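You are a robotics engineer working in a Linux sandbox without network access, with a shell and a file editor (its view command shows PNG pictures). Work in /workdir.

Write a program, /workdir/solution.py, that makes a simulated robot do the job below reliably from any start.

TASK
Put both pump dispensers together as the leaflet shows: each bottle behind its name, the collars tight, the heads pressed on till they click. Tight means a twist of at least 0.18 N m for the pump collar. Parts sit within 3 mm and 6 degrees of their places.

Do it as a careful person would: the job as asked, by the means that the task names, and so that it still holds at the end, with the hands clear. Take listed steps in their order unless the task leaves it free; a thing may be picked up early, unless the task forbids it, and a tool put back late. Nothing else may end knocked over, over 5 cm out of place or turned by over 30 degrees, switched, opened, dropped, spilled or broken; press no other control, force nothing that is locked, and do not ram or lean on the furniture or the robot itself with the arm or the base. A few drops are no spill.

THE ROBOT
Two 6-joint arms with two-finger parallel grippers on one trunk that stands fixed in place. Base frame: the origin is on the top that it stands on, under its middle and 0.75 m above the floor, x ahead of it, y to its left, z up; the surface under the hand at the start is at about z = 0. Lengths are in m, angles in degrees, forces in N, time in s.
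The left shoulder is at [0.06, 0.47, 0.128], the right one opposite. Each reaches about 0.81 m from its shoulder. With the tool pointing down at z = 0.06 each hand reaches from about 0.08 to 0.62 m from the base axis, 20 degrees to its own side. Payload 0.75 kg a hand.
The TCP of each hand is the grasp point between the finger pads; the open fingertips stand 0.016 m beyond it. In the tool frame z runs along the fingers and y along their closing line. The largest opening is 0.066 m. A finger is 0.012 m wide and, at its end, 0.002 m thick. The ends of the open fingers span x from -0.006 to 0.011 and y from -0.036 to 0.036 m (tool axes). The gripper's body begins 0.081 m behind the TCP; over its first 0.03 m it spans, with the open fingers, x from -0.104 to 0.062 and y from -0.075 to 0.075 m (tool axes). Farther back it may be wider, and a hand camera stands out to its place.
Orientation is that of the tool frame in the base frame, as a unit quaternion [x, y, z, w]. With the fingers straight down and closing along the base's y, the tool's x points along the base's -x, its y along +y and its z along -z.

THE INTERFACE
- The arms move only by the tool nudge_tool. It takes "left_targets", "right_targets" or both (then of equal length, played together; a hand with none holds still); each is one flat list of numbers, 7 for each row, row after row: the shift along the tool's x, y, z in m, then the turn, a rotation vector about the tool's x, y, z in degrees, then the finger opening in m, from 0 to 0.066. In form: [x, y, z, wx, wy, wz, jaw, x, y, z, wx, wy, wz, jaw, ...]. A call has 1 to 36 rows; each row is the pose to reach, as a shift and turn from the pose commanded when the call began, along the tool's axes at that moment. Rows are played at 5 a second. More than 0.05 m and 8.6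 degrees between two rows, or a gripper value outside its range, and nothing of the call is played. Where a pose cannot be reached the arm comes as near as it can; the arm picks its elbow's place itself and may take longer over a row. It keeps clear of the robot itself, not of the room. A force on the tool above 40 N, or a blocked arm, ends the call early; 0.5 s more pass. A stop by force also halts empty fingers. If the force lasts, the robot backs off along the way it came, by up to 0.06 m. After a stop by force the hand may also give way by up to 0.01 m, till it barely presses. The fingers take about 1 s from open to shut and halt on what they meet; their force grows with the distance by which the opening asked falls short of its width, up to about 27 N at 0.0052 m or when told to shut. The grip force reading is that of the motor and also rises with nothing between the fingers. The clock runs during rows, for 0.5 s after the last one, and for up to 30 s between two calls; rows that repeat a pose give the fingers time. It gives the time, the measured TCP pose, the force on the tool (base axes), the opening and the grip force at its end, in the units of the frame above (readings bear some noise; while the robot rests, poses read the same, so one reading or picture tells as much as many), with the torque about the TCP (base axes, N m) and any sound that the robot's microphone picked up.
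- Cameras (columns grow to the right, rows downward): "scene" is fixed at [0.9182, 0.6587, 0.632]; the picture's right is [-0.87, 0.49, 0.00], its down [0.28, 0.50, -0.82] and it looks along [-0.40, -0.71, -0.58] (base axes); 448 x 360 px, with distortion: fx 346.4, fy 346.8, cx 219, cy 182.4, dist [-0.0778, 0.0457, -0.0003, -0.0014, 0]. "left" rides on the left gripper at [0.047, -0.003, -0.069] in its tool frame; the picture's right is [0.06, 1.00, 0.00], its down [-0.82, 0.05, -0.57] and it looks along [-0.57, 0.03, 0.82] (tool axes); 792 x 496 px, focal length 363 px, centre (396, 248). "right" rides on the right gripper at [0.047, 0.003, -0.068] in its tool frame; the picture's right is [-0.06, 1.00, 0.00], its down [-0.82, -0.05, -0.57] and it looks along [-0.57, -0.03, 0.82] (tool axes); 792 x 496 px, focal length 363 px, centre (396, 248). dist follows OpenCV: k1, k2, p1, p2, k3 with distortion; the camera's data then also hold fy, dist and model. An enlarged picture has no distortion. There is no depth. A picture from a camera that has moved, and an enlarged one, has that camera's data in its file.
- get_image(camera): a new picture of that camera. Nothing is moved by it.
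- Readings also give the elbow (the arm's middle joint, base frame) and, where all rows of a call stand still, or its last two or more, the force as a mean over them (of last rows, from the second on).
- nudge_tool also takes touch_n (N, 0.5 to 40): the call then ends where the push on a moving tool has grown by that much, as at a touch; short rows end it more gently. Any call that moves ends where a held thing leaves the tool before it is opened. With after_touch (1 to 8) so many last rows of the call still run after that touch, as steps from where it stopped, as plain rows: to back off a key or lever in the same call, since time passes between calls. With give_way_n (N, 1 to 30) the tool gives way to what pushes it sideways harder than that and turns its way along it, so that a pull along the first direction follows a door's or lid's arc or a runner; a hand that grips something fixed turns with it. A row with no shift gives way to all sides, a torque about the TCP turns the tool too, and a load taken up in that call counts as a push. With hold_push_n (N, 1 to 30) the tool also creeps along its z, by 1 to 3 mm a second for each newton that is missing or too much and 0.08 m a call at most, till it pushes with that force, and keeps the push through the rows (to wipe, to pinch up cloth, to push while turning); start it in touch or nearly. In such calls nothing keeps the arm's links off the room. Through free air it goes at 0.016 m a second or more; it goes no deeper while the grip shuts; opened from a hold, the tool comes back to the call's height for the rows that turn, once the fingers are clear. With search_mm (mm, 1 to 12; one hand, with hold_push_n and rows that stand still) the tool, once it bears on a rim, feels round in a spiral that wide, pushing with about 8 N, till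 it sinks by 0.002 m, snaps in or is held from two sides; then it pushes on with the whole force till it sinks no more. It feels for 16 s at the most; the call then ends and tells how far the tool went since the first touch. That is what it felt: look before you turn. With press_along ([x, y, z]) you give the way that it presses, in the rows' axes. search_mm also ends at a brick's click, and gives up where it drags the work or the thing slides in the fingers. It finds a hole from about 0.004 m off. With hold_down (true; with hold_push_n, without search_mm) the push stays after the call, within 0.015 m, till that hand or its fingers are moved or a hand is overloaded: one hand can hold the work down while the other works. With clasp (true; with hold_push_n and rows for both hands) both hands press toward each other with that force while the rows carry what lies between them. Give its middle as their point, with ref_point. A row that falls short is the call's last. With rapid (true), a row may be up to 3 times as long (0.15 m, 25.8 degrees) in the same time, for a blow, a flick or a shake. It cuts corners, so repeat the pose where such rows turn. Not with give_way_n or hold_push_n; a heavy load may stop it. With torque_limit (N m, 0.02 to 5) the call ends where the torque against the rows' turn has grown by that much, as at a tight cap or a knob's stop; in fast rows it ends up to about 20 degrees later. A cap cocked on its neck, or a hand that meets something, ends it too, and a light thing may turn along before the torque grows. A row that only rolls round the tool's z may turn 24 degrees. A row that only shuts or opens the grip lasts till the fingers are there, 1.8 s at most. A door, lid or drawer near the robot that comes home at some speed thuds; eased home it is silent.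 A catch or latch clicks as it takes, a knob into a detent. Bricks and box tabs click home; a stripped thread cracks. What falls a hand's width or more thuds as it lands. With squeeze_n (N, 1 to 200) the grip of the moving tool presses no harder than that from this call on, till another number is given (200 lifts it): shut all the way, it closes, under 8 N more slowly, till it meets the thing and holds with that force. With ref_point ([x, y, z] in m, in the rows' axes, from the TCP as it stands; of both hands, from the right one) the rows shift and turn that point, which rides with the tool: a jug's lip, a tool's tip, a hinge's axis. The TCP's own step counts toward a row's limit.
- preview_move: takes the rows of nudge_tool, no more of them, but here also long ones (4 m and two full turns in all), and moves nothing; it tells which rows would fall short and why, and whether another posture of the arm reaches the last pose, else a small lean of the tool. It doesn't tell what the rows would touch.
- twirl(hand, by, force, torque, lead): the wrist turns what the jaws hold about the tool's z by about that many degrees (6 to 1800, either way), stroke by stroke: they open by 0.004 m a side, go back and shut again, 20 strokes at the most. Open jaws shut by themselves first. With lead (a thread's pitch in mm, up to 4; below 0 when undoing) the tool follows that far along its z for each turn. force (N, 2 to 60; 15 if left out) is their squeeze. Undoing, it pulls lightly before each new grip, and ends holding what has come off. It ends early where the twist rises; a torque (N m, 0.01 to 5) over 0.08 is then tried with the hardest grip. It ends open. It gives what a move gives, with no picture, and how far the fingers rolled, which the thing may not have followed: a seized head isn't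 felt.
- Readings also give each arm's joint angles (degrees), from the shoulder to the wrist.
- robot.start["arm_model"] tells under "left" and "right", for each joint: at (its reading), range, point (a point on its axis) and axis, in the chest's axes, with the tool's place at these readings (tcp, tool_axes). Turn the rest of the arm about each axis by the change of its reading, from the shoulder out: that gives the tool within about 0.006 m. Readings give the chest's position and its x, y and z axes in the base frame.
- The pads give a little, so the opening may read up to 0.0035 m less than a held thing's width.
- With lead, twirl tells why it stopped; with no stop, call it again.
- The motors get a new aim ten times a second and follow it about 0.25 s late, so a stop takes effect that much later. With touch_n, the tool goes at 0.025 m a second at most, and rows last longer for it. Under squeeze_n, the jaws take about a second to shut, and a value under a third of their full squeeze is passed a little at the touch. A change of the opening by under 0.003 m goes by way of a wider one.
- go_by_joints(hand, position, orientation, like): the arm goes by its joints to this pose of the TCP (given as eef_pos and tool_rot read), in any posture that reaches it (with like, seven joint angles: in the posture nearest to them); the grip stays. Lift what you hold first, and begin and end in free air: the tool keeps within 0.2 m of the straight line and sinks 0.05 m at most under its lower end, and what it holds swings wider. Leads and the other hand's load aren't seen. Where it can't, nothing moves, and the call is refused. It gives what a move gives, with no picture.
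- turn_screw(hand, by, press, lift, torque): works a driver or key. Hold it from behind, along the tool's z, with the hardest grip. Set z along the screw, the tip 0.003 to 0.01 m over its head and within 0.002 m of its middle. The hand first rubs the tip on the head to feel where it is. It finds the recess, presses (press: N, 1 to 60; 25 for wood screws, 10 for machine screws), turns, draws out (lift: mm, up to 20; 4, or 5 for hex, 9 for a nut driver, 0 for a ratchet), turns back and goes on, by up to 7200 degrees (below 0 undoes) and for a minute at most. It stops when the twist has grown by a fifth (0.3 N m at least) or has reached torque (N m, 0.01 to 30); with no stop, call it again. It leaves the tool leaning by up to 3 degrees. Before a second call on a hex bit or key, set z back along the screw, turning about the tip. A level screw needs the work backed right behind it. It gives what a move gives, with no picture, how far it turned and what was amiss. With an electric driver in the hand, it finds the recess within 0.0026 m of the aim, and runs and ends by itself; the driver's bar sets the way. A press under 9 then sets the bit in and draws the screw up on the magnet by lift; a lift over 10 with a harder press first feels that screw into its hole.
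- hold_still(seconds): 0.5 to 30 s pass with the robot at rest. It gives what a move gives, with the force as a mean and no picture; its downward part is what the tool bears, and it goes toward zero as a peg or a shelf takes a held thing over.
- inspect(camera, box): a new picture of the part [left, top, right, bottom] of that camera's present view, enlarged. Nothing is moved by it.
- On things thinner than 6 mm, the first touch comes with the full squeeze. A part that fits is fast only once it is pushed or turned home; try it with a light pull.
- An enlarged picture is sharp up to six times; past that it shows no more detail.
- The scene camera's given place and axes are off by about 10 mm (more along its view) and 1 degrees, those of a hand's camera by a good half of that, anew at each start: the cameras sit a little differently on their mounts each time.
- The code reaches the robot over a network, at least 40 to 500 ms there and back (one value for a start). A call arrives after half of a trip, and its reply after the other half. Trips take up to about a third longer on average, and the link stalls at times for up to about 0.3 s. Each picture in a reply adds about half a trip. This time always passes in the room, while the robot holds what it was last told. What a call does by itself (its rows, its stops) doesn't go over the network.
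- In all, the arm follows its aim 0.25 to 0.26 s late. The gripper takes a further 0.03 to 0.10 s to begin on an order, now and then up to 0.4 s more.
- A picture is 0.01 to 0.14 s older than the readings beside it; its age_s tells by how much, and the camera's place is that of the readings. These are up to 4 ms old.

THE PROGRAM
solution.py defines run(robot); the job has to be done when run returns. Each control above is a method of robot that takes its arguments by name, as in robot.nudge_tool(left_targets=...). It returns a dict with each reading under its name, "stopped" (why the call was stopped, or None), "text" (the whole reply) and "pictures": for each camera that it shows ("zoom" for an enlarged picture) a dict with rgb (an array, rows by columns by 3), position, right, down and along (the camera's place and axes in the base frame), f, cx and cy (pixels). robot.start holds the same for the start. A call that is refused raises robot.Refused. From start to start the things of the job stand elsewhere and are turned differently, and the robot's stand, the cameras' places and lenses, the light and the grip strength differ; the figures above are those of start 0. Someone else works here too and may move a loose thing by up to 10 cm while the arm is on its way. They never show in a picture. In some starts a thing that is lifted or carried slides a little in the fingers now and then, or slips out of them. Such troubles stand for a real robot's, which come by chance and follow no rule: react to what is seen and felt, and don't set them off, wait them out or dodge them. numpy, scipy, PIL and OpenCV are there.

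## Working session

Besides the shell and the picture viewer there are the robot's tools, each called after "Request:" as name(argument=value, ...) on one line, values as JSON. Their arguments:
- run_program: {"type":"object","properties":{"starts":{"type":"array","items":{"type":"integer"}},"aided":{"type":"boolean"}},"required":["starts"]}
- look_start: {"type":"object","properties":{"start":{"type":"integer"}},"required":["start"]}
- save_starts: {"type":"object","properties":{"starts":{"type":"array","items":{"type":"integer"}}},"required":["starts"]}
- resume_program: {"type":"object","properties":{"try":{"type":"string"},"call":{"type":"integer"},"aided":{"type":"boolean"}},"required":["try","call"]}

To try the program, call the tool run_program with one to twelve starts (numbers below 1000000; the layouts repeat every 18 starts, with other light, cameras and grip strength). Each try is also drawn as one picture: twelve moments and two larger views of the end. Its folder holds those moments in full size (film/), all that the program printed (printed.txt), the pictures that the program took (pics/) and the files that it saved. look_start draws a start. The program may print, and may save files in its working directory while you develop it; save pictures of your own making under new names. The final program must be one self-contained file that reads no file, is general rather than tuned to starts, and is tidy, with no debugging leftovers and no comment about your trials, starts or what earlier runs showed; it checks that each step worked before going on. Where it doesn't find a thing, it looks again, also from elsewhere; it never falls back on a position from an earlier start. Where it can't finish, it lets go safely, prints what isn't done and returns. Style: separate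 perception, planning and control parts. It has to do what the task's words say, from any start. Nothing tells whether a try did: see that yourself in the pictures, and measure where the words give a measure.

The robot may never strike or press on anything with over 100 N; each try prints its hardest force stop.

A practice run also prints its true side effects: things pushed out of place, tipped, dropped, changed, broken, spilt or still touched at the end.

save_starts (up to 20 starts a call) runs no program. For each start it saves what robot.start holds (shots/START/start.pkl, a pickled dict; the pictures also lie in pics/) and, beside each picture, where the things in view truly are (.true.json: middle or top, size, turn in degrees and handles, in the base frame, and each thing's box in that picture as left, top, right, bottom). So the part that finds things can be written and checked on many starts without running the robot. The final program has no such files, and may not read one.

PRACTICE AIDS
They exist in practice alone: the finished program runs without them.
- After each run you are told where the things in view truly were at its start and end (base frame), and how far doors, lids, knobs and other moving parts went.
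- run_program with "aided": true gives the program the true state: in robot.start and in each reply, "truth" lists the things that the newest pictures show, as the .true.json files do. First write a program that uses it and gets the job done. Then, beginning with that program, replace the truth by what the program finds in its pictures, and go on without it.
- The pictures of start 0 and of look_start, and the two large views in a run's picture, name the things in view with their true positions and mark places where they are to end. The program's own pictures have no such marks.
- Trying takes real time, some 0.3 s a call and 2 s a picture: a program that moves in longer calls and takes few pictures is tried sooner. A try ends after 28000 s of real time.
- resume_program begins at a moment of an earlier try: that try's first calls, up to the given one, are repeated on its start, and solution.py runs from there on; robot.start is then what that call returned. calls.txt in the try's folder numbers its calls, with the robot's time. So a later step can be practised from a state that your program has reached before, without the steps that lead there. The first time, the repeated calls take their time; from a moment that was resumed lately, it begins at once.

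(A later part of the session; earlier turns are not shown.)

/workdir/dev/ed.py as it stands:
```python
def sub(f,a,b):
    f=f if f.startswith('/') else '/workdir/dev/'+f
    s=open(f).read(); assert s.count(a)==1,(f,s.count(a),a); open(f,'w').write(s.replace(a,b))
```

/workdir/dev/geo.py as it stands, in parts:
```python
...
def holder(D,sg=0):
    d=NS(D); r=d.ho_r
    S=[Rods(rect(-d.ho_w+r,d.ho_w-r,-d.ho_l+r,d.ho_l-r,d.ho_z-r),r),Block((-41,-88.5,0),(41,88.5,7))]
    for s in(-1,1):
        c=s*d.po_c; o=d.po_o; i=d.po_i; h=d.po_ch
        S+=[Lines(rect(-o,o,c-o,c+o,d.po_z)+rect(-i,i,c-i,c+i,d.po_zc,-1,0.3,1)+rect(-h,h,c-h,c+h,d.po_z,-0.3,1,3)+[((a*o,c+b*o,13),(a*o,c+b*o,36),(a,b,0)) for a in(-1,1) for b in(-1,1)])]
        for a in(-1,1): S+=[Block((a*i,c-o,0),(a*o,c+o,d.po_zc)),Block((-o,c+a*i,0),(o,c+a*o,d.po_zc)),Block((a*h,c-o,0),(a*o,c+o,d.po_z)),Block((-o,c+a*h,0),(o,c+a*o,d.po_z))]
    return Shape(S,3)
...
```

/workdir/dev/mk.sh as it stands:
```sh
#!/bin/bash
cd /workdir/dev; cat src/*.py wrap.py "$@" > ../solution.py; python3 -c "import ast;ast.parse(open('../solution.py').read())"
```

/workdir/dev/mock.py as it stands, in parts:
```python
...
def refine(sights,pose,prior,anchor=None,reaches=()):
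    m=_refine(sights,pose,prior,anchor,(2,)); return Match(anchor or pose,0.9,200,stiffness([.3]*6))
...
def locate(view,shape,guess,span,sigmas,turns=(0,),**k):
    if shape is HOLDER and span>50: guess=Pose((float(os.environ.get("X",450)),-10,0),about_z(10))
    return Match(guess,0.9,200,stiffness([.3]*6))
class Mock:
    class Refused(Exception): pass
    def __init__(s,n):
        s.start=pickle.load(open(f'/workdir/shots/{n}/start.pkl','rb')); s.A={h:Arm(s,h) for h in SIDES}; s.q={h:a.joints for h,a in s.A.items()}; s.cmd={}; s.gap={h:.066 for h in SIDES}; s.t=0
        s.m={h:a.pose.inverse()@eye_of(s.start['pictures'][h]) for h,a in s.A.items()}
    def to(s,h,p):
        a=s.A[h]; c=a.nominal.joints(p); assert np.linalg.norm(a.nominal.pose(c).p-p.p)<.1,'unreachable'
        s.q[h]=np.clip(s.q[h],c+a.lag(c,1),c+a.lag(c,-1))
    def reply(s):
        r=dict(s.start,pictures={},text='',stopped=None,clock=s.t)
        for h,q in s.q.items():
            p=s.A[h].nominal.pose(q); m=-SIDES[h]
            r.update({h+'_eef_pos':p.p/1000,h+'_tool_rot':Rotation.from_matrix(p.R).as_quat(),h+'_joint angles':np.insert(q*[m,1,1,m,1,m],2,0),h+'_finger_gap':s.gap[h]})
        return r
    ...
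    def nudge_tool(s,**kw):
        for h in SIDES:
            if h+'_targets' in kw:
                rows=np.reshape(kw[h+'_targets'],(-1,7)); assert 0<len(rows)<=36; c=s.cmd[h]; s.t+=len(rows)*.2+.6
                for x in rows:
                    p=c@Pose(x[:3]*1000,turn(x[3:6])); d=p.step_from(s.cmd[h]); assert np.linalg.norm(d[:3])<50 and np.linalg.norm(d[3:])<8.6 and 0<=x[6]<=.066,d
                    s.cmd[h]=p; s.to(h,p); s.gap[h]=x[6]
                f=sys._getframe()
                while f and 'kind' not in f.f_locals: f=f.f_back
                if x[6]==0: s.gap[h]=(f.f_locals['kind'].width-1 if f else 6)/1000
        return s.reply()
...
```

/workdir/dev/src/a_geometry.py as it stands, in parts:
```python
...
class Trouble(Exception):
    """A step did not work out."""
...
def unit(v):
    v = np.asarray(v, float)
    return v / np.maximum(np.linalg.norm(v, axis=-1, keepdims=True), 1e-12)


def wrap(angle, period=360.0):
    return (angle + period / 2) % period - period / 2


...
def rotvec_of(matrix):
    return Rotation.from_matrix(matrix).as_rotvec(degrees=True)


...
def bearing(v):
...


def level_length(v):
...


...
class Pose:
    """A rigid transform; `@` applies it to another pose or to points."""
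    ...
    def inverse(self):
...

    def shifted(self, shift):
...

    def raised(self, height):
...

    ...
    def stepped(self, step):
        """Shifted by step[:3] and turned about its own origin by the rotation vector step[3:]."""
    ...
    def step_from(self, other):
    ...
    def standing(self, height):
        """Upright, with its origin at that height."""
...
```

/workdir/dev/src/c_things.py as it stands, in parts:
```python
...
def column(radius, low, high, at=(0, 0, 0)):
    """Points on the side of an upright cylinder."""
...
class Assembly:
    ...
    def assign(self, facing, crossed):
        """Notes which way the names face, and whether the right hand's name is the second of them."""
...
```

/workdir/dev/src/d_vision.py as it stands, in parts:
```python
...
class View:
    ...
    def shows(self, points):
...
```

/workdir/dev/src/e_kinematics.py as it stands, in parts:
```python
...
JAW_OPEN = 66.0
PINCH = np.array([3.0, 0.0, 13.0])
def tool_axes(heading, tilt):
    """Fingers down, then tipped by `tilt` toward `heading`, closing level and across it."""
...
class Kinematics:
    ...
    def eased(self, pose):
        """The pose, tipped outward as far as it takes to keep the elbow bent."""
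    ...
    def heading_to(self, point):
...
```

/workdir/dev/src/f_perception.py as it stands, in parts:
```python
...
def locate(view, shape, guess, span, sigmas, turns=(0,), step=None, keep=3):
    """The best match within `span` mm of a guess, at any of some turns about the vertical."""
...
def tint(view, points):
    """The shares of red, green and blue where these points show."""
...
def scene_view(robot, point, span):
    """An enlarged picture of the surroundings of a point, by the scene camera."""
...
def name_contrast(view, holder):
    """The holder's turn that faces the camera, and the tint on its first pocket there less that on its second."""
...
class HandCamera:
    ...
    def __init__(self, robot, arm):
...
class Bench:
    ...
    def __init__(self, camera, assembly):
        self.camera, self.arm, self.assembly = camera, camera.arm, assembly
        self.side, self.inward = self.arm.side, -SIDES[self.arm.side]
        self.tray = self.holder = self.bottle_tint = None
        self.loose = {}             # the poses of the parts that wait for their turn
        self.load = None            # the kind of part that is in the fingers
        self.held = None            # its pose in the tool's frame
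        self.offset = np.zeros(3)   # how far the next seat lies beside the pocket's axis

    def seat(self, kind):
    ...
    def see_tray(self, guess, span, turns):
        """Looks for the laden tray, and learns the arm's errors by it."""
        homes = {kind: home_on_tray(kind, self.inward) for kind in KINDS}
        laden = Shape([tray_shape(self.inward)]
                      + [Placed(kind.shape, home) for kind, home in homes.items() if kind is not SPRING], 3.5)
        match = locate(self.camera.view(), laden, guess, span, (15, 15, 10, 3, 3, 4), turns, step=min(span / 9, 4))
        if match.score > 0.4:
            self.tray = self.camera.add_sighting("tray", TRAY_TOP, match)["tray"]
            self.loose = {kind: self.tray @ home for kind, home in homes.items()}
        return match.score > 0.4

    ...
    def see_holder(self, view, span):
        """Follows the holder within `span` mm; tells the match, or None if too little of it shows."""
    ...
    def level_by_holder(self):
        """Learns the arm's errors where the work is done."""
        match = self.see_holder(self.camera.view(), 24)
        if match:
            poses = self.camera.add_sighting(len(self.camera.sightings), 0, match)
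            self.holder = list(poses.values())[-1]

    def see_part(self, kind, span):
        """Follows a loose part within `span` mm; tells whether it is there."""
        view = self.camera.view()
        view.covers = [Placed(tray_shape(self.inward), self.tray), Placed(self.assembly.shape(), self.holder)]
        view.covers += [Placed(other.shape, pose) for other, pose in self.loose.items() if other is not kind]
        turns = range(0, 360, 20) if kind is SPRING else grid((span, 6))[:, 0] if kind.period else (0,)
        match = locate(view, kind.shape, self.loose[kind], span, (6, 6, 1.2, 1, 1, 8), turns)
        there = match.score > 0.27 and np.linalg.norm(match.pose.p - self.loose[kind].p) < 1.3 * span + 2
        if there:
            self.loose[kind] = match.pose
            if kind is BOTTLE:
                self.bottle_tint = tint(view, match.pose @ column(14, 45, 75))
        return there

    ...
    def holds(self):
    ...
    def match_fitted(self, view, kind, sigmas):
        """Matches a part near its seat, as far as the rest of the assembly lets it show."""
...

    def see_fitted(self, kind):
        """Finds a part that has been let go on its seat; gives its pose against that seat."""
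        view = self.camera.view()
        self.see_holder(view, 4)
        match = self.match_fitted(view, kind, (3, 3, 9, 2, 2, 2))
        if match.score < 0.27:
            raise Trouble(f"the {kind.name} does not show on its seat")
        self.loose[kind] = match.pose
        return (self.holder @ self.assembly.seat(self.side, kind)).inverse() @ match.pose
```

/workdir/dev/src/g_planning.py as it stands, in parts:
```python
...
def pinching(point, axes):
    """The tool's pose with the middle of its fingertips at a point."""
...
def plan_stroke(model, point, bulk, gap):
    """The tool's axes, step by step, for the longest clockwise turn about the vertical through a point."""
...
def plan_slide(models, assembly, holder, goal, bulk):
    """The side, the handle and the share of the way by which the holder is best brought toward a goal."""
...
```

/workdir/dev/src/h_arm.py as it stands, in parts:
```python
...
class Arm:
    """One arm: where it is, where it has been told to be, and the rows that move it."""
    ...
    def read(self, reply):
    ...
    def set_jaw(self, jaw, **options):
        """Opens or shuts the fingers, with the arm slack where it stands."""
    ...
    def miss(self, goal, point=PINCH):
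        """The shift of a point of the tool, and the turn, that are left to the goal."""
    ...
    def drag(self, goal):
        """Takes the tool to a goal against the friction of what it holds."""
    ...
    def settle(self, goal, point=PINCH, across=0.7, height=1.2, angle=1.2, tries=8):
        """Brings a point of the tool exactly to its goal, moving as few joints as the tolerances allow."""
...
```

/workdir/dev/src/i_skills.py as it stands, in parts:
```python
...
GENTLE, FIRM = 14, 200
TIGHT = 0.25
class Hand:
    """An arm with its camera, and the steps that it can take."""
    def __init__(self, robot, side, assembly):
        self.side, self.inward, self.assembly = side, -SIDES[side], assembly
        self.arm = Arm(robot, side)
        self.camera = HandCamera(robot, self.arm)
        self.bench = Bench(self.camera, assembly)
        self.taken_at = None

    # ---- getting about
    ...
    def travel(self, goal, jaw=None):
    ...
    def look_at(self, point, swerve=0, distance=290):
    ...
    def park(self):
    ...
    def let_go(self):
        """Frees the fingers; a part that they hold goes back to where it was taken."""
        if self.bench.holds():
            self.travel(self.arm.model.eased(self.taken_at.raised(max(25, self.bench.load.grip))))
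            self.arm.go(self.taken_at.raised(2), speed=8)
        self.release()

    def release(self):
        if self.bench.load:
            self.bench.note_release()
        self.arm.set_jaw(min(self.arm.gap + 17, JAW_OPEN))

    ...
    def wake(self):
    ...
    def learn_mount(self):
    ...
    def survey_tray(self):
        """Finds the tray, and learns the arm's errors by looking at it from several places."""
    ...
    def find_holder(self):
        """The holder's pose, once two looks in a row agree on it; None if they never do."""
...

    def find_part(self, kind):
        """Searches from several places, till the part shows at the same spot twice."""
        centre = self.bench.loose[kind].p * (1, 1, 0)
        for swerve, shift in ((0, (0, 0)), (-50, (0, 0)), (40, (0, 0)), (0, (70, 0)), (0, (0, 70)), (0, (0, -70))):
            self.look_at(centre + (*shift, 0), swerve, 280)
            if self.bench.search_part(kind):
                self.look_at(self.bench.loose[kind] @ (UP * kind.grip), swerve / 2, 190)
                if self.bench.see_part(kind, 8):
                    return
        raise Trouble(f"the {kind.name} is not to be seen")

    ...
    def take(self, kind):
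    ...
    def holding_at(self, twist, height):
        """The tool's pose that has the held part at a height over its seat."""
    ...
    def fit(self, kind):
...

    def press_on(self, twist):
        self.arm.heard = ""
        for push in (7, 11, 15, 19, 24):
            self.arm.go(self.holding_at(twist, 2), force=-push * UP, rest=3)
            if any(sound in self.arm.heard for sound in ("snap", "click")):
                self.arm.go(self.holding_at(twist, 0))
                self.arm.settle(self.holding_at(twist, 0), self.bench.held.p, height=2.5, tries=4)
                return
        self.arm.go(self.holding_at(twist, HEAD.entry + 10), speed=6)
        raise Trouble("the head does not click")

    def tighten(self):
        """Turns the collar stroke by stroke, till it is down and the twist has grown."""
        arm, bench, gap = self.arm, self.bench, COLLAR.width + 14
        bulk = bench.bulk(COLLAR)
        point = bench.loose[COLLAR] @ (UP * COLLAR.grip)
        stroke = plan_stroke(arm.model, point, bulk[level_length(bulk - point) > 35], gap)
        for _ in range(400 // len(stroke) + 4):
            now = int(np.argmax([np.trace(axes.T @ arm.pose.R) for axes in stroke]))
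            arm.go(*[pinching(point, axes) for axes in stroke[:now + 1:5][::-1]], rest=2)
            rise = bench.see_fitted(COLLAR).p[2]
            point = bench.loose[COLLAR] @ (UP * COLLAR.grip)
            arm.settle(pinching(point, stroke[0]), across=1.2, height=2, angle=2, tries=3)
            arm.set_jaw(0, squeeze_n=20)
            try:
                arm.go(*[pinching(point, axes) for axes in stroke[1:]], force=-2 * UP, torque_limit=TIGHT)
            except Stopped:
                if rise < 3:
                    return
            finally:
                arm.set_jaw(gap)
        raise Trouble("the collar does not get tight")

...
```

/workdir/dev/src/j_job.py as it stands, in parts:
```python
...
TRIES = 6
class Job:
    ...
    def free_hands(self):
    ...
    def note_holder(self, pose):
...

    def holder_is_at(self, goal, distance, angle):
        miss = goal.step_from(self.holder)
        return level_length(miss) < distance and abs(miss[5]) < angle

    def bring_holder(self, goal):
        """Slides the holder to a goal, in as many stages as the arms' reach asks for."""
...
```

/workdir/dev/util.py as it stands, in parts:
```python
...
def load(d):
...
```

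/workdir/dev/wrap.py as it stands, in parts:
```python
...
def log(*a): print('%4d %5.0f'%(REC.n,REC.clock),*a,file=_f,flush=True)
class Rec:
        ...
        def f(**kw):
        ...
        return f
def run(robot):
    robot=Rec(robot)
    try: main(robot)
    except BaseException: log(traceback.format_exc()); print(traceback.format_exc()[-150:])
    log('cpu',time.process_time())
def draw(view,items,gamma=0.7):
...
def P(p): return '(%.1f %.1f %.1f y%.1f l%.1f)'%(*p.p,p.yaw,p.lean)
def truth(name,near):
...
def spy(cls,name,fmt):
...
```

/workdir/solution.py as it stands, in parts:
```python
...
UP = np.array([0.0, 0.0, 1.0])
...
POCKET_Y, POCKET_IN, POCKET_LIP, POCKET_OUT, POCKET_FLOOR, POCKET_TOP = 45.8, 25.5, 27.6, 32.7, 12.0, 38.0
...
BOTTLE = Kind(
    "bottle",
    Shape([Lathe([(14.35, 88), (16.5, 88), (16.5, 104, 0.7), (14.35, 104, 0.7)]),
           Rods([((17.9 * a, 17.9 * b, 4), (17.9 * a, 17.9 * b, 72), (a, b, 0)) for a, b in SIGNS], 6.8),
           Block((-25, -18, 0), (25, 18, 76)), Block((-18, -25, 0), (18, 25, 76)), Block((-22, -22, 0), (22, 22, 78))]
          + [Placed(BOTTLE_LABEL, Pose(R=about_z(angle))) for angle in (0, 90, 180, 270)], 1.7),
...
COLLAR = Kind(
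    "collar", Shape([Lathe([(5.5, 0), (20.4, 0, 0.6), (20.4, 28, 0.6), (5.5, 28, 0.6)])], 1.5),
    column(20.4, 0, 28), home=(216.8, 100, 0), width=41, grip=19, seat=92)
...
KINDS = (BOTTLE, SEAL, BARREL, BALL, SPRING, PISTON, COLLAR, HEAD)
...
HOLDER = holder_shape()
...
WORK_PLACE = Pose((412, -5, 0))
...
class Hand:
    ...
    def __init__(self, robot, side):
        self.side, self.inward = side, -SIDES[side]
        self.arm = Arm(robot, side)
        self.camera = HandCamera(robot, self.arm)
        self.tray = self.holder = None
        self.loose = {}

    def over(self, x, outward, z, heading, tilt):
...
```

```bash
cd /workdir/dev; python3 - <<'E'
from ed import sub
F='src/f_perception.py'
sub(F,'''        self.tray = self.holder = self.bottle_tint = None
''','''        self.tray = self.holder = None
        self.bottle_tints = []
''')
sub(F,'''        match = locate(self.camera.view(), laden, guess, span, (15, 15, 10, 3, 3, 4), turns, step=min(span / 9, 4))
        if match.score > 0.4:
''','''        view = self.camera.view()
        match = locate(view, laden, guess, span, (15, 15, 10, 3, 3, 4), turns, step=min(span / 9, 4))
        if match.score > 0.4:
            body = match.pose @ column(14, 30, 60)
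            if view.shows(body).all():
                self.bottle_tints.append(tint(view, body))
''')
sub(F,'''            if kind is BOTTLE:
                self.bottle_tint = tint(view, match.pose @ column(14, 45, 75))
''','')
s=open(F).read(); a=s.index('    def see_fitted(')
s=s[:a]+'''    def see_fitted(self, kind):
        """The pose of a part that has been let go on its seat, or None if it does not show there."""
        view = self.camera.view()
        self.see_holder(view, 12)
        match = self.match_fitted(view, kind, (3, 3, 9, 2, 2, 2))
        return match.pose if match.score > 0.27 else None

    def rise(self, kind, pose):
        """How far a part stands over its seat."""
        return (self.holder.inverse() @ pose.p)[2] - POCKET_FLOOR - kind.seat


'''
open(F,'w').write(s)
F='src/i_skills.py'
s=open(F).read(); a=s.index('''        self.release()
        if kind is COLLAR:'''); b=s.index('    def press_on'); c=s.index('    def tighten')
s=s[:a]+'''        self.release()
        del bench.loose[kind]
        self.fitted.append(kind)
        arm.go(arm.pose.raised(30), speed=15, rest=2)

'''+s[b:c]+'''    def hover(self, kind, swerve):
        """Brings the open hand over a fitted part; with no swerve, a hand that is there stays as it is."""
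        point = self.bench.seat(kind) @ (UP * (kind.release + kind.grip + 30))
        if swerve or level_length(self.arm.pose @ PINCH - point) > 20:
            self.travel(pinching(point, tool_axes(self.arm.model.heading_to(point) + swerve, 25)), JAW_OPEN)

    def check(self, kind, limit=3.5):
        """Makes sure that a part sits on its seat, and gives its pose; if it does not, it counts as loose again."""
        for swerve in (0, -25, 25):
            self.hover(kind, swerve)
            pose = self.bench.see_fitted(kind)
            if pose and self.bench.rise(kind, pose) < limit:
                return pose
        self.fitted.remove(kind)
        self.bench.loose[kind] = pose or self.bench.seat(kind)
        raise Trouble(f"the {kind.name} does not sit in its place")

    def tighten(self):
        """Turns the collar stroke by stroke, till it is down and the twist has grown."""
        arm, bench, gap = self.arm, self.bench, COLLAR.width + 15
        pose, bulk = self.check(COLLAR, COLLAR.release + 4), bench.bulk()
        point = pose @ (UP * COLLAR.grip)
        stroke = plan_stroke(arm.model, point, bulk[level_length(bulk - point) > 35], gap)
        arm.go(arm.model.eased(pinching(point + UP * 20, stroke[len(stroke) // 2])), jaw=gap, rest=0)
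        way_back = stroke[:len(stroke) // 2:3]
        for _ in range(400 // len(stroke) + 4):
            arm.go(*[pinching(point, axes) for axes in way_back[::-1]], rest=2)
            pose = bench.see_fitted(COLLAR) or pose
            point, way_back = pose @ (UP * COLLAR.grip), stroke[::3]
            arm.settle(pinching(point, stroke[0]), across=1.2, height=2, angle=2, tries=3)
            arm.set_jaw(0, squeeze_n=20)
            try:
                arm.go(*[pinching(point, axes) for axes in stroke[1:]], force=-2 * UP, torque_limit=TIGHT)
            except Stopped:
                way_back = [axes for axes in way_back if rotvec_of(axes @ arm.pose.R.T)[2] > -8]
                self.tight = bench.rise(COLLAR, pose) < 3
            arm.set_jaw(gap)
            if self.tight:
                return arm.go(arm.model.eased(arm.pose.raised(35)), speed=15, rest=2)
        raise Trouble("the collar does not get tight")

    def add(self, kind):
        """Takes the leaflet's step for one part, from whatever state that part is in."""
        if kind not in self.fitted:
            if not self.bench.load:
                self.take(kind)
            self.fit(kind)
        if kind is COLLAR and not self.tight:
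            self.tighten()
        if kind not in HIDDEN:
            self.check(kind)

    # ---- sliding the holder

    def grip_holder(self, handle):
        arm, bench, clear = self.arm, self.bench, handle.tool.shifted(handle.retreat)
        self.travel(bench.holder @ clear, handle.gap)
        bench.see_holder(self.camera.view(), 20)
        arm.go(bench.holder @ clear, bench.holder @ handle.tool, speed=12)
        arm.settle(bench.holder @ handle.tool, across=2, height=2, angle=2, tries=3)
        arm.set_jaw(0, squeeze_n=FIRM)
        if abs(arm.gap + 1 - handle.width) > 4:
            raise Trouble("the fingers missed the holder")

    def slide(self, handle, goal):
        arm, bench = self.arm, self.bench
        hold = bench.holder.standing(0).inverse() @ arm.pose
        arm.drag(goal @ hold)
        bench.holder = (arm.pose @ hold.inverse()).standing(0)
        arm.set_jaw(handle.gap)
        arm.go(arm.pose.shifted(bench.holder.R @ handle.retreat), speed=15, rest=2)
        bench.see_holder(self.camera.view(), 30)


'''
open(F,'w').write(s)
sub(F,'''        self.taken_at = None
''','''        self.fitted = assembly.fitted[side]
        self.tight = False
        self.taken_at = None
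''')
sub(F,'''    def find_part(self''','''    def size_up_holder(self):
        self.look_at(self.bench.holder.p)
        self.bench.level_by_holder()

    def find_part(self''')
sub('src/f_perception.py','''        match = self.see_holder(self.camera.view(), 24)
        if match:
''','''        view = self.camera.view()
        match = self.see_holder(view, 24)
        self.names = name_contrast(view, self.holder)
        if match:
''')
sub('src/f_perception.py','''Learns the arm's errors where the work is done."""''','''Learns the arm's errors where the work is done, and looks for names on the holder's near side."""''')
sub('src/f_perception.py','''self.tray = self.holder = None''','''self.tray = self.holder = self.names = None''')
F='src/j_job.py'
s=open(F).read(); a=s.index('    def holder_is_at')
s=s[:a]+'''    def bring_holder(self, goal, distance=15, angle=12):
        """Slides the holder to a goal, in as many stages as the arms' reach asks for."""
        for attempt in range(TRIES):
            way = goal.step_from(self.holder)
            if level_length(way) < distance + 3 * attempt and abs(way[5]) < angle + attempt:
                return
            bulk = np.vstack([hand.bench.bulk(HOLDER) for hand in self.hands.values()])
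            side, handle, share = plan_slide({hand.side: hand.arm.model for hand in self.free_hands()},
                                             self.assembly, self.holder, goal, bulk)
            hand = self.hands[side]
            try:
                hand.grip_holder(handle)
                self.home = self.home or self.holder
                hand.slide(handle, self.holder.stepped(way * share))
                self.note_holder(hand.bench.holder)
                hand.park()
            except Trouble:
                hand.release()
                hand.park()
                self.find_holder()
        raise Trouble("the holder does not slide to its place")

    def read_names(self):
        """Gives each hand the pocket whose name plate has the colour of its bottle; else the leaflet's order holds."""
        right, left = (self.hands[side].bench for side in ("right", "left"))
        if right.bottle_tints and left.bottle_tints:
            wanted = unit(np.mean(right.bottle_tints, 0) - np.mean(left.bottle_tints, 0))
            far_side = name_contrast(scene_view(self.robot, self.holder.p, 150), self.holder)
            facing, contrast = max((far_side, right.names, left.names), key=lambda seen: abs(seen[1] @ wanted))
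            if abs(contrast @ wanted) > 0.08:
                self.assembly.assign(facing, contrast @ wanted < 0)

    def insist(self, hand, step, *arguments):
        """Takes a step, and after any trouble sorts things out and takes it again."""
        for attempt in range(TRIES):
            try:
                step(*arguments)
                return hand.park()
            except Trouble as trouble:
                if attempt == TRIES - 1:
                    raise
                if not hand.bench.holds():
                    hand.release()
                hand.park()
                if isinstance(trouble, HolderMoved):
                    self.find_holder()
                    self.bring_holder(WORK_PLACE)

    def work(self):
        for hand in self.hands.values():
            hand.wake()
        for hand in self.hands.values():
            hand.learn_mount()
            hand.survey_tray()
        self.find_holder()
        self.bring_holder(WORK_PLACE)
        for hand in self.hands.values():
            self.insist(hand, hand.size_up_holder)
        self.read_names()
        for kind, hand in itertools.product(KINDS, self.hands.values()):
            self.insist(hand, hand.add, kind)

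    def clear_away(self):
        """Empties the hands, and slides the holder back to where it stood."""
        for hand in self.hands.values():
            if hand.bench.tray and (hand.bench.load or abs(hand.arm.pose.p[1]) < 250):
                hand.let_go()
                hand.park()
        if self.home:
            self.bring_holder(self.home, 24, 15)

    def undone(self):
        steps = [f"{hand.side} {kind.name}" for hand in self.hands.values() for kind in KINDS if kind not in hand.fitted]
        return steps + [f"tightening the {hand.side} collar" for hand in self.hands.values() if not hand.tight]


def run(robot):
    job = Job(robot)
    try:
        job.work()
    except (Trouble, robot.Refused) as trouble:
        print(f"Cannot finish: {trouble}. Not done: {', '.join(job.undone())}.")
    try:
        job.clear_away()
    except (Trouble, robot.Refused) as trouble:
        print(f"Not cleared away: {trouble}.")
'''
open(F,'w').write(s)
sub('wrap.py','''def run(robot):
    robot=Rec(robot)''','''main=run
def run(robot):
    robot=Rec(robot)''')
E
cat > z_spy.py <<'E'

def save(view,items,name):
    cv2.imwrite('v%04d_%s.jpg'%(REC.n-1,name),draw(view,items),[cv2.IMWRITE_JPEG_QUALITY,90])
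def C(kind,pose): return '[%.1f %.1f z%.1f y%.1f l%.1f]'%(*(pose@(UP*kind.height/2))[:2],pose.p[2],pose.yaw,pose.lean)
KOF={id(k.shape):k for k in KINDS}
import sys
def _m(m,view,shape,who):
    k=KOF.get(id(shape)); name=k.name if k else 'tray' if who=='see_tray' else 'holder'
    save(view,[(shape,m.pose)],who+'_'+name)
    return '%s %s %s sc %.2f n %d %s'%(who,name,C(k,m.pose) if k else P(m.pose),m.score,m.count,truth(name,m.pose.p))
def _loc(m,view,shape,*a,**k):
    who=sys._getframe(2).f_code.co_name
    return None if who in('<listcomp>','search_holder') else _m(m,view,shape,who)
spy(None,'locate',_loc)
spy(Bench,'match_fitted',lambda m,s,view,kind,sig:_m(m,view,kind.shape,'guide' if sig[2]<1 else 'done'))
def _held(view,s):
    c,view.covers=view.covers,[]; p=s.arm.pose@s.held; m=refine([(view,s.load.shape)],p,1e6*np.eye(6),reaches=(1.5,)); t=_m(m,view,s.load.shape,'held'); view.covers=c
    return t+' at %s gap %.1f'%(s.held@(UP*s.load.grip),s.arm.gap)
spy(Bench,'see_held',_held)
spy(Bench,'search_holder',lambda p,s:P(p)+truth('holder',p.p) if p else 'none')
spy(HandCamera,'find_mount',lambda r,s,_:'%.2f %s'%(r,s.mount.p-s.told_mount.p))
spy(None,'name_contrast',lambda r,*a:str((r[0],r[1]*100)))
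spy(Assembly,'assign',lambda r,s,*a:str(a))
spy(None,'plan_slide',lambda r,m,a,h,g,b:'%s %s tilt %d w %d share %.1f from %s to %s'%(r[0],r[1].tool@PINCH,180-r[1].tool.lean,r[1].width,r[2],P(h),P(g)))
spy(None,'plan_grip',lambda r,m,k,p,*a:'%s %s tilt %.0f swerve %.0f'%(m.side,k.name,180-Pose(R=r).lean,wrap(bearing(r[:,1])-90-m.heading_to(p.p))))
spy(None,'plan_stroke',lambda r,*a:'%d tilt %.0f'%(len(r),180-Pose(R=r[0]).lean))
spy(Arm,'settle',lambda r,s,g,point=PINCH,**k:'' if r else 'FAILED %s'%s.miss(g,point))
spy(Arm,'drag',lambda r,s,g:str(s.miss(g)))
spy(Hand,'lower',lambda r,s,t,h:'%s %s %s'%(h,r,s.arm.miss(s.holding_at(t,h),s.bench.held.p)))
_go=Arm.go
def go(s,*poses,**k):
    try: _go(s,*poses,**k)
    finally:
        if 'force' in k: log('   push',k['force'],'miss',s.miss(poses[-1]),'lag6 %.2f'%(s.joints-s.aim)[5],'F',s.force,'T',s.torque,'gap %.1f'%s.gap)
Arm.go=go
def _init(s,*a): Exception.__init__(s,*a); log('TROUBLE',*a)
Trouble.__init__=_init
def zoom(point,name,span=110):
    cv2.imwrite('z%04d_%s.jpg'%(REC.n,name),np.uint8(scene_view(REC,point,span).rgb[...,::-1]))
spy(Job,'clear_away',lambda r,s:zoom(s.holder.p+UP*90,'end') or 'END '+str(s.undone()))
E
cat > x8.py <<'E'
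_add=Hand.add
def add(s,kind):
    if kind is not BOTTLE: raise REC.Refused('x')
    _add(s,kind)
Hand.add=add
Job.undone=lambda s:[]
E
python3 - <<'E'
import sys; sys.path.insert(0,'/workdir/dev')
from ed import sub
sub('mock.py',"""    if shape is HOLDER and span>50:""","""    if span==60:""")
sub('mock.py',"""                while f and 'kind' not in f.f_locals: f=f.f_back
                if x[6]==0: s.gap[h]=(f.f_locals['kind'].width-1 if f else 6)/1000""","""                while f and 'kind' not in f.f_locals and 'handle' not in f.f_locals: f=f.f_back
                if x[6]==0: s.gap[h]=((f.f_locals.get('handle') or f.f_locals['kind']).width-1 if f else 6)/1000
        if 'torque_limit' in kw:
            s.k=getattr(s,'k',0)+1
            if s.k%3==0: return dict(s.reply(),stopped='torque')""")
sub('mock.py',"class Mock:","likely_poses=lambda view,shape,poses,*a:[poses[len(poses)//2]]\nclass Mock:")
E
./mk.sh z_spy.py; time X=560 python3 mock.py 0; grep -E "TROUBLE|plan_|FAIL" /tmp/mock/log.txt | cut -c1-200
```

```text
Cannot finish: the head does not click. Not done: right head, left head.
 437   583 lower 5 True [ 0.09  0.13 -0.38 -0.01  0.    0.01] 
 438   585    push [-0. -0. -7.] miss [ 2.69  3.23  5.95  1.03 -0.9   0.15] lag6 -0.22 F [-0.3  0.2 -0.4] T [ 0.   -0.02  0.02] gap 23.4
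 439   586    push [ -0.  -0. -11.] miss [ 3.13  3.36  6.12  1.06 -1.03  0.17] lag6 -0.00 F [-0.3  0.2 -0.4] T [ 0.   -0.02  0.02] gap 23.4
 440   588    push [ -0.  -0. -15.] miss [ 4.17  4.01  8.25  1.38 -1.46  0.25] lag6 -0.00 F [-0.3  0.2 -0.4] T [ 0.   -0.02  0.02] gap 23.4
 441   589    push [ -0.  -0. -19.] miss [ 5.58  5.14 14.8   2.13 -2.21  0.33] lag6 -0.00 F [-0.3  0.2 -0.4] T [ 0.   -0.02  0.02] gap 23.4
 442   590    push [ -0.  -0. -24.] miss [ 7.8   7.13 23.98  3.2  -3.25  0.43] lag6 -0.00 F [-0.3  0.2 -0.4] T [ 0.   -0.02  0.02] gap 23.4
 443   593 TROUBLE the head does not click
 448   603 plan_slide right [  0.  -45.8  64. ] tilt 54 w 50 share 1.0 from (441.8 -4.8 0.0 y-0.2 l0.0) to (560.0 -10.0 0.0 y10.0 l0.0) 
 453   614    push [ 5.   -0.18  0.  ] miss [-26.53  25.29  -1.65  -0.21   1.21   4.11] lag6 -0.22 F [-0.3  0.2 -0.4] T [ 0.   -0.02  0.02] gap 49.0
 456   618 drag [-0.43 -0.12 -0.89 -0.04  0.17 -0.  ] 
 462   626 clear_away END ['right head', 'left head'] 
 462   626 cpu 18.303745909

  41    44 plan_slide left [-29.1  45.8  29. ] tilt 50 w 7 share 1.0 from (560.0 -10.0 0.0 y10.0 l0.0) to (445.0 -5.0 0.0 y0.0 l0.0) 
  62    75 plan_grip right bottle tilt 22 swerve 0 
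  80    97 plan_grip left bottle tilt 22 swerve 0 
  98   119 plan_grip right seal tilt 22 swerve 15 
 115   139 plan_grip left seal tilt 22 swerve 0 
 132   158 plan_grip right barrel tilt 22 swerve 0 
 153   185 plan_grip left barrel tilt 22 swerve 0 
 174   212 plan_grip right ball tilt 22 swerve 0 
 190   231 plan_grip left ball tilt 22 swerve 0 
 206   250 plan_grip right spring tilt 22 swerve 0 
 223   271 plan_grip left spring tilt 22 swerve 0 
 240   291 plan_grip right piston tilt 16 swerve 15 
 259   314 plan_grip left piston tilt 16 swerve -15 
 278   336 plan_grip right collar tilt 28 swerve 0 
 296   357 plan_stroke 26 tilt 20 
 311   395 TROUBLE a move was stopped (torque)
 316   400 plan_grip left collar tilt 28 swerve 0 
 334   421 plan_stroke 34 tilt 20 
 349   467 TROUBLE a move was stopped (torque)
 354   474 plan_grip right head tilt 22 swerve 0 
 373   500 TROUBLE the head does not click
 387   518 TROUBLE the head does not click
 401   537 TROUBLE the head does not click
 415   555 TROUBLE the head does not click
 429   574 TROUBLE the head does not click
 443   593 TROUBLE the head does not click
 448   603 plan_slide right [  0.  -45.8  64. ] tilt 54 w 50 share 1.0 from (441.8 -4.8 0.0 y-0.2 l0.0) to (560.0 -10.0 0.0 y10.0 l0.0) 
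real	0m24.008s
user	0m17.919s
sys	0m0.538s
```

```bash
cd /workdir/dev; ./mk.sh z_spy.py x8.py; X=600 python3 mock.py 0 | tail -3 | cut -c1-200
```

```text
 111   141 clear_away END [] 
 111   141 cpu 4.657920497
```

Request:
run_program(starts=[2,3,5,14], aided=true)

```text
start 2: the program ran to its end; ended at 272 s after 165 calls; force stops 0; side effects: none; picture: runs/015_start2/film.png
truly, at the start (base frame, m): dispenser holder middle [0.558, -0.02, 0.019], turned 123.0 degrees; soap bottle middle [0.453, -0.347, 0.06], turned 100.0 degrees; neck seal middle [0.425, -0.25, 0.013], turned -80.0 degrees; pump barrel middle [0.536, -0.332, 0.062], turned -80.0 degrees; valve ball middle [0.494, -0.238, 0.027], turned -80.0 degrees; pump spring middle [0.568, -0.225, 0.021], turned -80.0 degrees; pump piston middle [0.605, -0.32, 0.03], turned -80.0 degrees; hand rub bottle middle [0.442, 0.315, 0.06], turned 93.0 degrees; neck seal middle [0.438, 0.215, 0.013], turned -87.0 degrees; pump barrel middle [0.527, 0.32, 0.062], turned -87.0 degrees; pump spring middle [0.583, 0.223, 0.021], turned -87.0 degrees; pump piston middle [0.597, 0.324, 0.03], turned -87.0 degrees; pump collar middle [0.649, -0.211, 0.022], turned -80.0 degrees; pump head middle [0.678, -0.307, 0.019], turned 100.0 degrees; pump collar middle [0.665, 0.228, 0.022], turned -87.0 degrees; pump head middle [0.671, 0.329, 0.019], turned 93.0 degrees
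truly, at the end (base frame, m): dispenser holder middle [0.554, -0.011, 0.019], turned 124.0 degrees; soap bottle middle [0.44, -0.352, 0.06], turned 97.0 degrees; neck seal middle [0.425, -0.25, 0.013], turned -80.0 degrees; pump barrel middle [0.536, -0.332, 0.062], turned -80.0 degrees; valve ball middle [0.494, -0.238, 0.027], turned -80.0 degrees; pump spring middle [0.568, -0.225, 0.021], turned -80.0 degrees; pump piston middle [0.605, -0.32, 0.03], turned -80.0 degrees; hand rub bottle middle [0.442, 0.315, 0.06], turned 93.0 degrees; neck seal middle [0.438, 0.215, 0.013], turned -87.0 degrees; pump barrel middle [0.527, 0.32, 0.062], turned -87.0 degrees; valve ball middle [0.508, 0.219, 0.027], turned -87.0 degrees; pump piston middle [0.597, 0.324, 0.03], turned -87.0 degrees; pump collar middle [0.649, -0.211, 0.022], turned -80.0 degrees; pump head middle [0.678, -0.307, 0.019], turned 100.0 degrees; pump collar middle [0.665, 0.228, 0.022], turned -87.0 degrees; pump head middle [0.671, 0.329, 0.019], turned 93.0 degrees
Cannot finish: the bottle does not go in. Not done: .

start 3: the program ran to its end; ended at 217 s after 113 calls; force stops 0; side effects: none; picture: runs/015_start3/film.png
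truly, at the start (base frame, m): dispenser holder middle [0.619, -0.003, 0.019], turned 108.0 degrees; soap bottle middle [0.447, -0.327, 0.06], turned 88.0 degrees; neck seal middle [0.441, -0.227, 0.013], turned -92.0 degrees; pump barrel middle [0.532, -0.33, 0.062], turned -92.0 degrees; valve ball middle [0.511, -0.229, 0.027], turned -92.0 degrees; pump spring middle [0.586, -0.232, 0.021], turned -92.0 degrees; pump piston middle [0.602, -0.333, 0.03], turned -92.0 degrees; hand rub bottle middle [0.447, 0.368, 0.06], turned 89.0 degrees; neck seal middle [0.436, 0.268, 0.013], turned -91.0 degrees; pump barrel middle [0.532, 0.367, 0.062], turned -91.0 degrees; valve ball middle [0.506, 0.267, 0.027], turned -91.0 degrees; pump spring middle [0.581, 0.266, 0.021], turned -91.0 degrees; pump piston middle [0.602, 0.366, 0.03], turned -91.0 degrees; pump collar middle [0.668, -0.235, 0.022], turned -92.0 degrees; pump head middle [0.676, -0.336, 0.019], turned 88.0 degrees; pump collar middle [0.663, 0.265, 0.022], turned -91.0 degrees
truly, at the end (base frame, m): dispenser holder middle [0.633, 0.001, 0.019], turned 107.0 degrees; soap bottle middle [0.646, -0.042, 0.064], turned 106.0 degrees; neck seal middle [0.441, -0.227, 0.013], turned -92.0 degrees; pump barrel middle [0.532, -0.33, 0.062], turned -92.0 degrees; valve ball middle [0.511, -0.229, 0.027], turned -92.0 degrees; pump spring middle [0.586, -0.232, 0.021], turned -92.0 degrees; pump piston middle [0.602, -0.333, 0.03], turned -92.0 degrees; hand rub bottle middle [0.62, 0.045, 0.064], turned 108.0 degrees; neck seal middle [0.436, 0.268, 0.013], turned -91.0 degrees; pump barrel middle [0.532, 0.367, 0.062], turned -91.0 degrees; pump spring middle [0.581, 0.266, 0.021], turned -91.0 degrees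; pump piston middle [0.602, 0.366, 0.03], turned -91.0 degrees; pump collar middle [0.668, -0.235, 0.022], turned -92.0 degrees; pump head middle [0.676, -0.336, 0.019], turned 88.0 degrees; pump collar middle [0.663, 0.265, 0.022], turned -91.0 degrees; pump head middle [0.676, 0.365, 0.019], turned 89.0 degrees
Cannot finish: x. Not done: .

start 5: the program ran to its end; ended at 210 s after 121 calls; force stops 0; side effects: none; picture: runs/015_start5/film.png
truly, at the start (base frame, m): dispenser holder middle [0.445, -0.021, 0.019], turned 128.0 degrees; soap bottle middle [0.446, -0.34, 0.06], turned 91.0 degrees; neck seal middle [0.433, -0.24, 0.013], turned -89.0 degrees; pump barrel middle [0.531, -0.338, 0.062], turned -89.0 degrees; valve ball middle [0.503, -0.238, 0.027], turned -89.0 degrees; pump spring middle [0.578, -0.237, 0.021], turned -89.0 degrees; pump piston middle [0.6, -0.336, 0.03], turned -89.0 degrees; hand rub bottle middle [0.432, 0.285, 0.06], turned 105.0 degrees; neck seal middle [0.449, 0.186, 0.013], turned -75.0 degrees; pump barrel middle [0.514, 0.308, 0.062], turned -75.0 degrees; pump spring middle [0.589, 0.224, 0.021], turned -75.0 degrees; pump piston middle [0.582, 0.326, 0.03], turned -75.0 degrees; pump collar middle [0.66, -0.235, 0.022], turned -89.0 degrees; pump head middle [0.674, -0.334, 0.019], turned 91.0 degrees; pump collar middle [0.668, 0.246, 0.022], turned -75.0 degrees; pump head middle [0.653, 0.345, 0.019], turned 105.0 degrees
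truly, at the end (base frame, m): dispenser holder middle [0.455, -0.013, 0.019], turned 113.0 degrees; soap bottle middle [0.473, -0.056, 0.064], turned 113.0 degrees; neck seal middle [0.433, -0.24, 0.013], turned -89.0 degrees; pump barrel middle [0.531, -0.338, 0.062], turned -89.0 degrees; valve ball middle [0.503, -0.238, 0.027], turned -89.0 degrees; pump spring middle [0.578, -0.237, 0.021], turned -89.0 degrees; pump piston middle [0.6, -0.336, 0.03], turned -89.0 degrees; hand rub bottle middle [0.437, 0.029, 0.064], turned 113.0 degrees; neck seal middle [0.449, 0.186, 0.013], turned -75.0 degrees; pump barrel middle [0.514, 0.308, 0.062], turned -75.0 degrees; pump spring middle [0.589, 0.224, 0.021], turned -75.0 degrees; pump piston middle [0.582, 0.326, 0.03], turned -75.0 degrees; pump collar middle [0.66, -0.235, 0.022], turned -89.0 degrees; pump head middle [0.674, -0.334, 0.019], turned 91.0 degrees; pump collar middle [0.668, 0.246, 0.022], turned -75.0 degrees; pump head middle [0.653, 0.345, 0.019], turned 105.0 degrees
Cannot finish: x. Not done: .

start 14: the program ran to its end; ended at 415 s after 196 calls; force stops 0; side effects: none; picture: runs/015_start14/film.png
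truly, at the start (base frame, m): dispenser holder middle [0.619, -0.062, 0.019], turned 80.0 degrees; soap bottle middle [0.443, -0.334, 0.06], turned 87.0 degrees; neck seal middle [0.438, -0.234, 0.013], turned -93.0 degrees; pump barrel middle [0.528, -0.338, 0.062], turned -93.0 degrees; valve ball middle [0.508, -0.237, 0.027], turned -93.0 degrees; pump spring middle [0.583, -0.241, 0.021], turned -93.0 degrees; pump piston middle [0.598, -0.341, 0.03], turned -93.0 degrees; hand rub bottle middle [0.444, 0.357, 0.06], turned 80.0 degrees; neck seal middle [0.417, 0.261, 0.013], turned -100.0 degrees; pump barrel middle [0.527, 0.343, 0.062], turned -100.0 degrees; valve ball middle [0.486, 0.249, 0.027], turned -100.0 degrees; pump spring middle [0.56, 0.236, 0.021], turned -100.0 degrees; pump piston middle [0.596, 0.331, 0.03], turned -100.0 degrees; pump collar middle [0.665, -0.245, 0.022], turned -93.0 degrees; pump head middle [0.672, -0.345, 0.019], turned 87.0 degrees; pump collar middle [0.641, 0.222, 0.022], turned -100.0 degrees
truly, at the end (base frame, m): dispenser holder middle [0.617, -0.061, 0.019], turned 83.0 degrees; soap bottle middle [0.612, -0.108, 0.064], turned 83.0 degrees; neck seal middle [0.438, -0.234, 0.013], turned -93.0 degrees; pump barrel middle [0.528, -0.338, 0.062], turned -93.0 degrees; valve ball middle [0.508, -0.237, 0.027], turned -93.0 degrees; pump spring middle [0.583, -0.241, 0.021], turned -93.0 degrees; pump piston middle [0.598, -0.341, 0.03], turned -93.0 degrees; hand rub bottle middle [0.438, 0.356, 0.06], turned 88.0 degrees; neck seal middle [0.417, 0.261, 0.013], turned -100.0 degrees; pump barrel middle [0.527, 0.343, 0.062], turned -100.0 degrees; pump spring middle [0.56, 0.236, 0.021], turned -100.0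 degrees; pump piston middle [0.596, 0.331, 0.03], turned -100.0 degrees; pump collar middle [0.665, -0.245, 0.022], turned -93.0 degrees; pump head middle [0.672, -0.345, 0.019], turned 87.0 degrees; pump collar middle [0.641, 0.222, 0.022], turned -100.0 degrees; pump head middle [0.669, 0.319, 0.019], turned 80.0 degrees
Cannot finish: the bottle does not go in. Not done: .
```

```bash
cd /workdir; cut -c1-200 runs/015_start2/log.txt | head -62
```

```text
  12    14 find_mount 0.90 [-4.61 -0.92 -4.45] 1.0s
  14    18 locate see_tray tray (454.2 -342.7 5.8 y7.0 l1.1) sc 0.65 n 956 - 2.0s
  16    22 locate see_tray tray (441.4 -342.8 7.6 y6.7 l0.7) sc 0.62 n 714 - 0.7s
  18    26 locate see_tray tray (451.3 -345.4 10.0 y9.8 l0.1) sc 0.68 n 682 - 0.7s
  20    29 locate see_tray tray (447.5 -347.3 8.2 y9.6 l0.1) sc 0.62 n 671 - 0.7s
  27    37 find_mount 0.92 [ 2.05 -5.45 -3.77] 0.9s
  29    40 locate see_tray tray (428.2 306.0 3.5 y3.1 l3.4) sc 0.57 n 909 - 1.8s
  31    45 locate see_tray tray (441.4 319.9 14.5 y3.2 l1.3) sc 0.72 n 729 - 0.6s
  33    48 locate see_tray tray (445.1 315.7 7.8 y4.2 l1.3) sc 0.68 n 714 - 0.6s
  35    51 locate see_tray tray (448.7 316.3 9.5 y2.5 l0.4) sc 0.67 n 623 - 0.6s
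  37    56 search_holder (552.1 -20.8 -0.0 y32.7 l0.0)TRUE(558 -20 z0..38 y33 l0) 3.2s
  39    61 search_holder (552.4 -20.2 -0.0 y32.8 l0.0)TRUE(558 -20 z0..38 y33 l0) 3.2s
  41    68 plan_slide left [29.1 45.8 29. ] tilt 38 w 7 share 1.0 from (552.4 -20.2 0.0 y32.8 l0.0) to (445.0 -5.0 0.0 y0.0 l0.0) 
  43    71 locate see_holder holder (564.2 -20.1 1.2 y32.4 l0.3) sc 0.86 n 384 TRUE(558 -20 z0..38 y33 l0) 
  46    78    push [-4.98  0.39  0.  ] miss [ 5.54  1.21 -0.28 -0.09 -1.01 -0.14] lag6 -0.95 F [11.2 -3.9 -0.3] T [-0.24 -0.3   0.79] gap 9.7
  50    83 drag [ 2.92  4.14 -1.24  0.17  0.42  0.52] 
  53    85 locate see_holder holder (444.5 -11.4 1.1 y2.9 l0.3) sc 0.84 n 375 TRUE(438 -11 z0..38 y3 l0) 
  57    94 locate see_holder holder (432.5 -12.3 -0.1 y3.1 l0.2) sc 0.82 n 485 TRUE(438 -11 z0..38 y3 l0) 
  57    94 locate name_contrast holder (432.5 -12.3 -0.1 y3.1 l0.3) sc 0.82 n 365 TRUE(438 -11 z0..38 y3 l0) 
  57    94 name_contrast (180, array([-0.05, -0.2 ,  0.25], dtype=float32)) 
  61   101 locate see_holder holder (443.6 -10.6 1.6 y2.9 l0.2) sc 0.85 n 484 TRUE(438 -11 z0..38 y3 l0) 
  61   101 locate name_contrast holder (443.6 -10.6 1.7 y2.9 l0.2) sc 0.85 n 365 TRUE(438 -11 z0..38 y3 l0) 
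  61   101 name_contrast (180, array([-0.69,  0.19,  0.5 ], dtype=float32)) 
  64   106 locate name_contrast holder (443.4 -16.3 -9.6 y3.2 l0.6) sc 0.71 n 368 TRUE(438 -11 z0..38 y3 l0) 
  64   106 name_contrast (0, array([-11.06,   5.46,   5.6 ], dtype=float32)) 
  64   106 assign (0, np.False_) 
  64   106 plan_grip right bottle tilt 22 swerve 0 
  66   108 locate see_part bottle [448.3 -347.0 z8.0 y-1.3 l0.7] sc 0.54 n 157 TRUE(453 -347 z8..112 y10 l0) 
  68   110 locate see_part bottle [447.8 -347.5 z8.0 y-4.3 l1.1] sc 0.43 n 220 TRUE(453 -347 z8..112 y10 l0) 
  73   118 see_held held bottle [424.6 -131.9 z48.0 y1.6 l0.5] sc 0.46 n 201 TRUE(430 -132 z48..154 y18 l1) at [ 2.93  0.11 13.27] gap 31.7 
  73   118 locate see_holder holder (433.9 -11.5 0.1 y3.1 l0.0) sc 0.84 n 382 TRUE(438 -11 z0..38 y3 l0) 
  75   121 see_held held bottle [436.0 -56.2 z39.9 y3.4 l0.2] sc 0.49 n 202 TRUE(441 -56 z40..146 y19 l1) at [ 2.9   0.1  13.37] gap 31.7 
  75   121 locate see_holder holder (433.3 -11.5 0.1 y3.1 l0.1) sc 0.79 n 196 TRUE(438 -11 z0..38 y3 l0) 
  83   129 settle FAILED [-1.58 -0.32 -0.92 -0.15  0.44 -0.23] 
  85   133    push [-0.  -0.  -1.5] miss [ 0.44 -0.09 -5.9  -0.18  0.39 -0.15] lag6 -0.35 F [6.1 6.9 7.8] T [-0.35  0.15 -0.01] gap 31.7
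  86   136    push [-0.  -0.  -1.5] miss [ 0.85 -0.53 -6.1  -0.27  0.01 -0.31] lag6 -0.75 F [5.5 6.8 5.4] T [-0.26  0.05 -0.04] gap 31.7
  86   136 lower 19 False [ 0.83 -0.98 -6.1  -0.27  0.01 -0.31] 
  87   137 TROUBLE the bottle does not go in
  91   144 see_held held bottle [424.5 -132.6 z47.7 y2.3 l1.7] sc 0.44 n 194 TRUE(429 -132 z48..153 y18 l1) at [ 3.07  0.   13.21] gap 31.7 
  91   144 locate see_holder holder (433.8 -11.7 0.3 y3.1 l0.0) sc 0.85 n 386 TRUE(438 -11 z0..38 y3 l0) 
  93   147 see_held held bottle [435.2 -57.6 z39.4 y3.4 l0.3] sc 0.46 n 194 TRUE(440 -57 z40..145 y19 l1) at [ 3.08  0.01 13.15] gap 31.7 0.5s
  93   147 locate see_holder holder (433.1 -12.1 -0.6 y3.1 l0.1) sc 0.80 n 189 TRUE(438 -11 z0..38 y3 l0) 
  95   152    push [-0.  -0.  -1.5] miss [ 0.05 -1.08 -6.52 -0.4   0.38 -0.35] lag6 -0.62 F [2.5 2.3 8.6] T [-0.32  0.16 -0.08] gap 31.7
  96   155    push [-0.  -0.  -1.5] miss [ 0.44 -0.3  -6.8  -0.27  0.14 -0.24] lag6 -0.65 F [5.1 6.3 5.3] T [-0.13  0.17  0.02] gap 31.7
  96   155 lower 19 False [ 0.21 -0.77 -6.8  -0.27  0.14 -0.24] 
  97   156 TROUBLE the bottle does not go in
 101   163 see_held held bottle [424.1 -132.6 z47.1 y3.3 l1.5] sc 0.44 n 188 TRUE(429 -132 z47..152 y17 l1) at [ 3.41 -0.03 12.73] gap 31.7 
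 101   163 locate see_holder holder (434.0 -11.7 0.5 y3.1 l0.0) sc 0.86 n 376 TRUE(438 -11 z0..38 y3 l0) 
 103   166 see_held held bottle [436.3 -56.7 z41.6 y2.5 l0.4] sc 0.45 n 183 TRUE(441 -57 z42..147 y17 l0) at [ 3.15  0.   13.02] gap 31.3 
 103   166 locate see_holder holder (433.5 -11.4 0.1 y3.1 l0.0) sc 0.82 n 161 TRUE(438 -11 z0..38 y3 l0) 
 105   170    push [-0.  -0.  -1.5] miss [-0.62 -0.88 -5.88 -0.23  0.37 -0.2 ] lag6 -0.49 F [2.6 4.  8.6] T [-0.34  0.13 -0.02] gap 31.3
 106   173    push [-0.  -0.  -1.5] miss [-0.5  -0.44 -6.08 -0.35  0.43 -0.36] lag6 -0.69 F [6.4 7.3 4.7] T [-0.27  0.05  0.03] gap 31.3
 106   173 lower 19 False [-1.23 -1.03 -6.08 -0.35  0.43 -0.36] 
 107   175 TROUBLE the bottle does not go in
 111   181 see_held held bottle [423.9 -131.6 z47.2 y5.1 l1.0] sc 0.43 n 180 TRUE(428 -132 z48..152 y18 l1) at [ 3.34 -0.01 12.96] gap 31.3 
 111   181 locate see_holder holder (433.9 -11.5 0.1 y3.1 l0.1) sc 0.87 n 365 TRUE(438 -11 z0..38 y3 l0) 
 113   184 see_held held bottle [436.8 -57.0 z39.7 y1.8 l0.3] sc 0.43 n 179 TRUE(441 -57 z40..145 y16 l0) at [ 3.17 -0.11 13.12] gap 31.3 
 113   184 locate see_holder holder (433.4 -11.5 0.1 y3.2 l0.1) sc 0.83 n 147 TRUE(438 -11 z0..38 y3 l0) 
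 118   192    push [-0.  -0.  -1.5] miss [-0.2  -0.95 -5.84 -0.23  0.48 -0.14] lag6 -0.21 F [2.4 2.7 6.6] T [-0.09  0.13  0.05] gap 31.3
 119   195    push [-0.  -0.  -1.5] miss [-0.46 -0.9  -5.84 -0.44  0.45 -0.17] lag6 -0.33 F [6.9 6.3 4.3] T [-0.05  0.12  0.01] gap 31.3
 119   195 lower 19 False [-1.22 -1.64 -5.85 -0.44  0.45 -0.17] 
 120   196 TROUBLE the bottle does not go in
```

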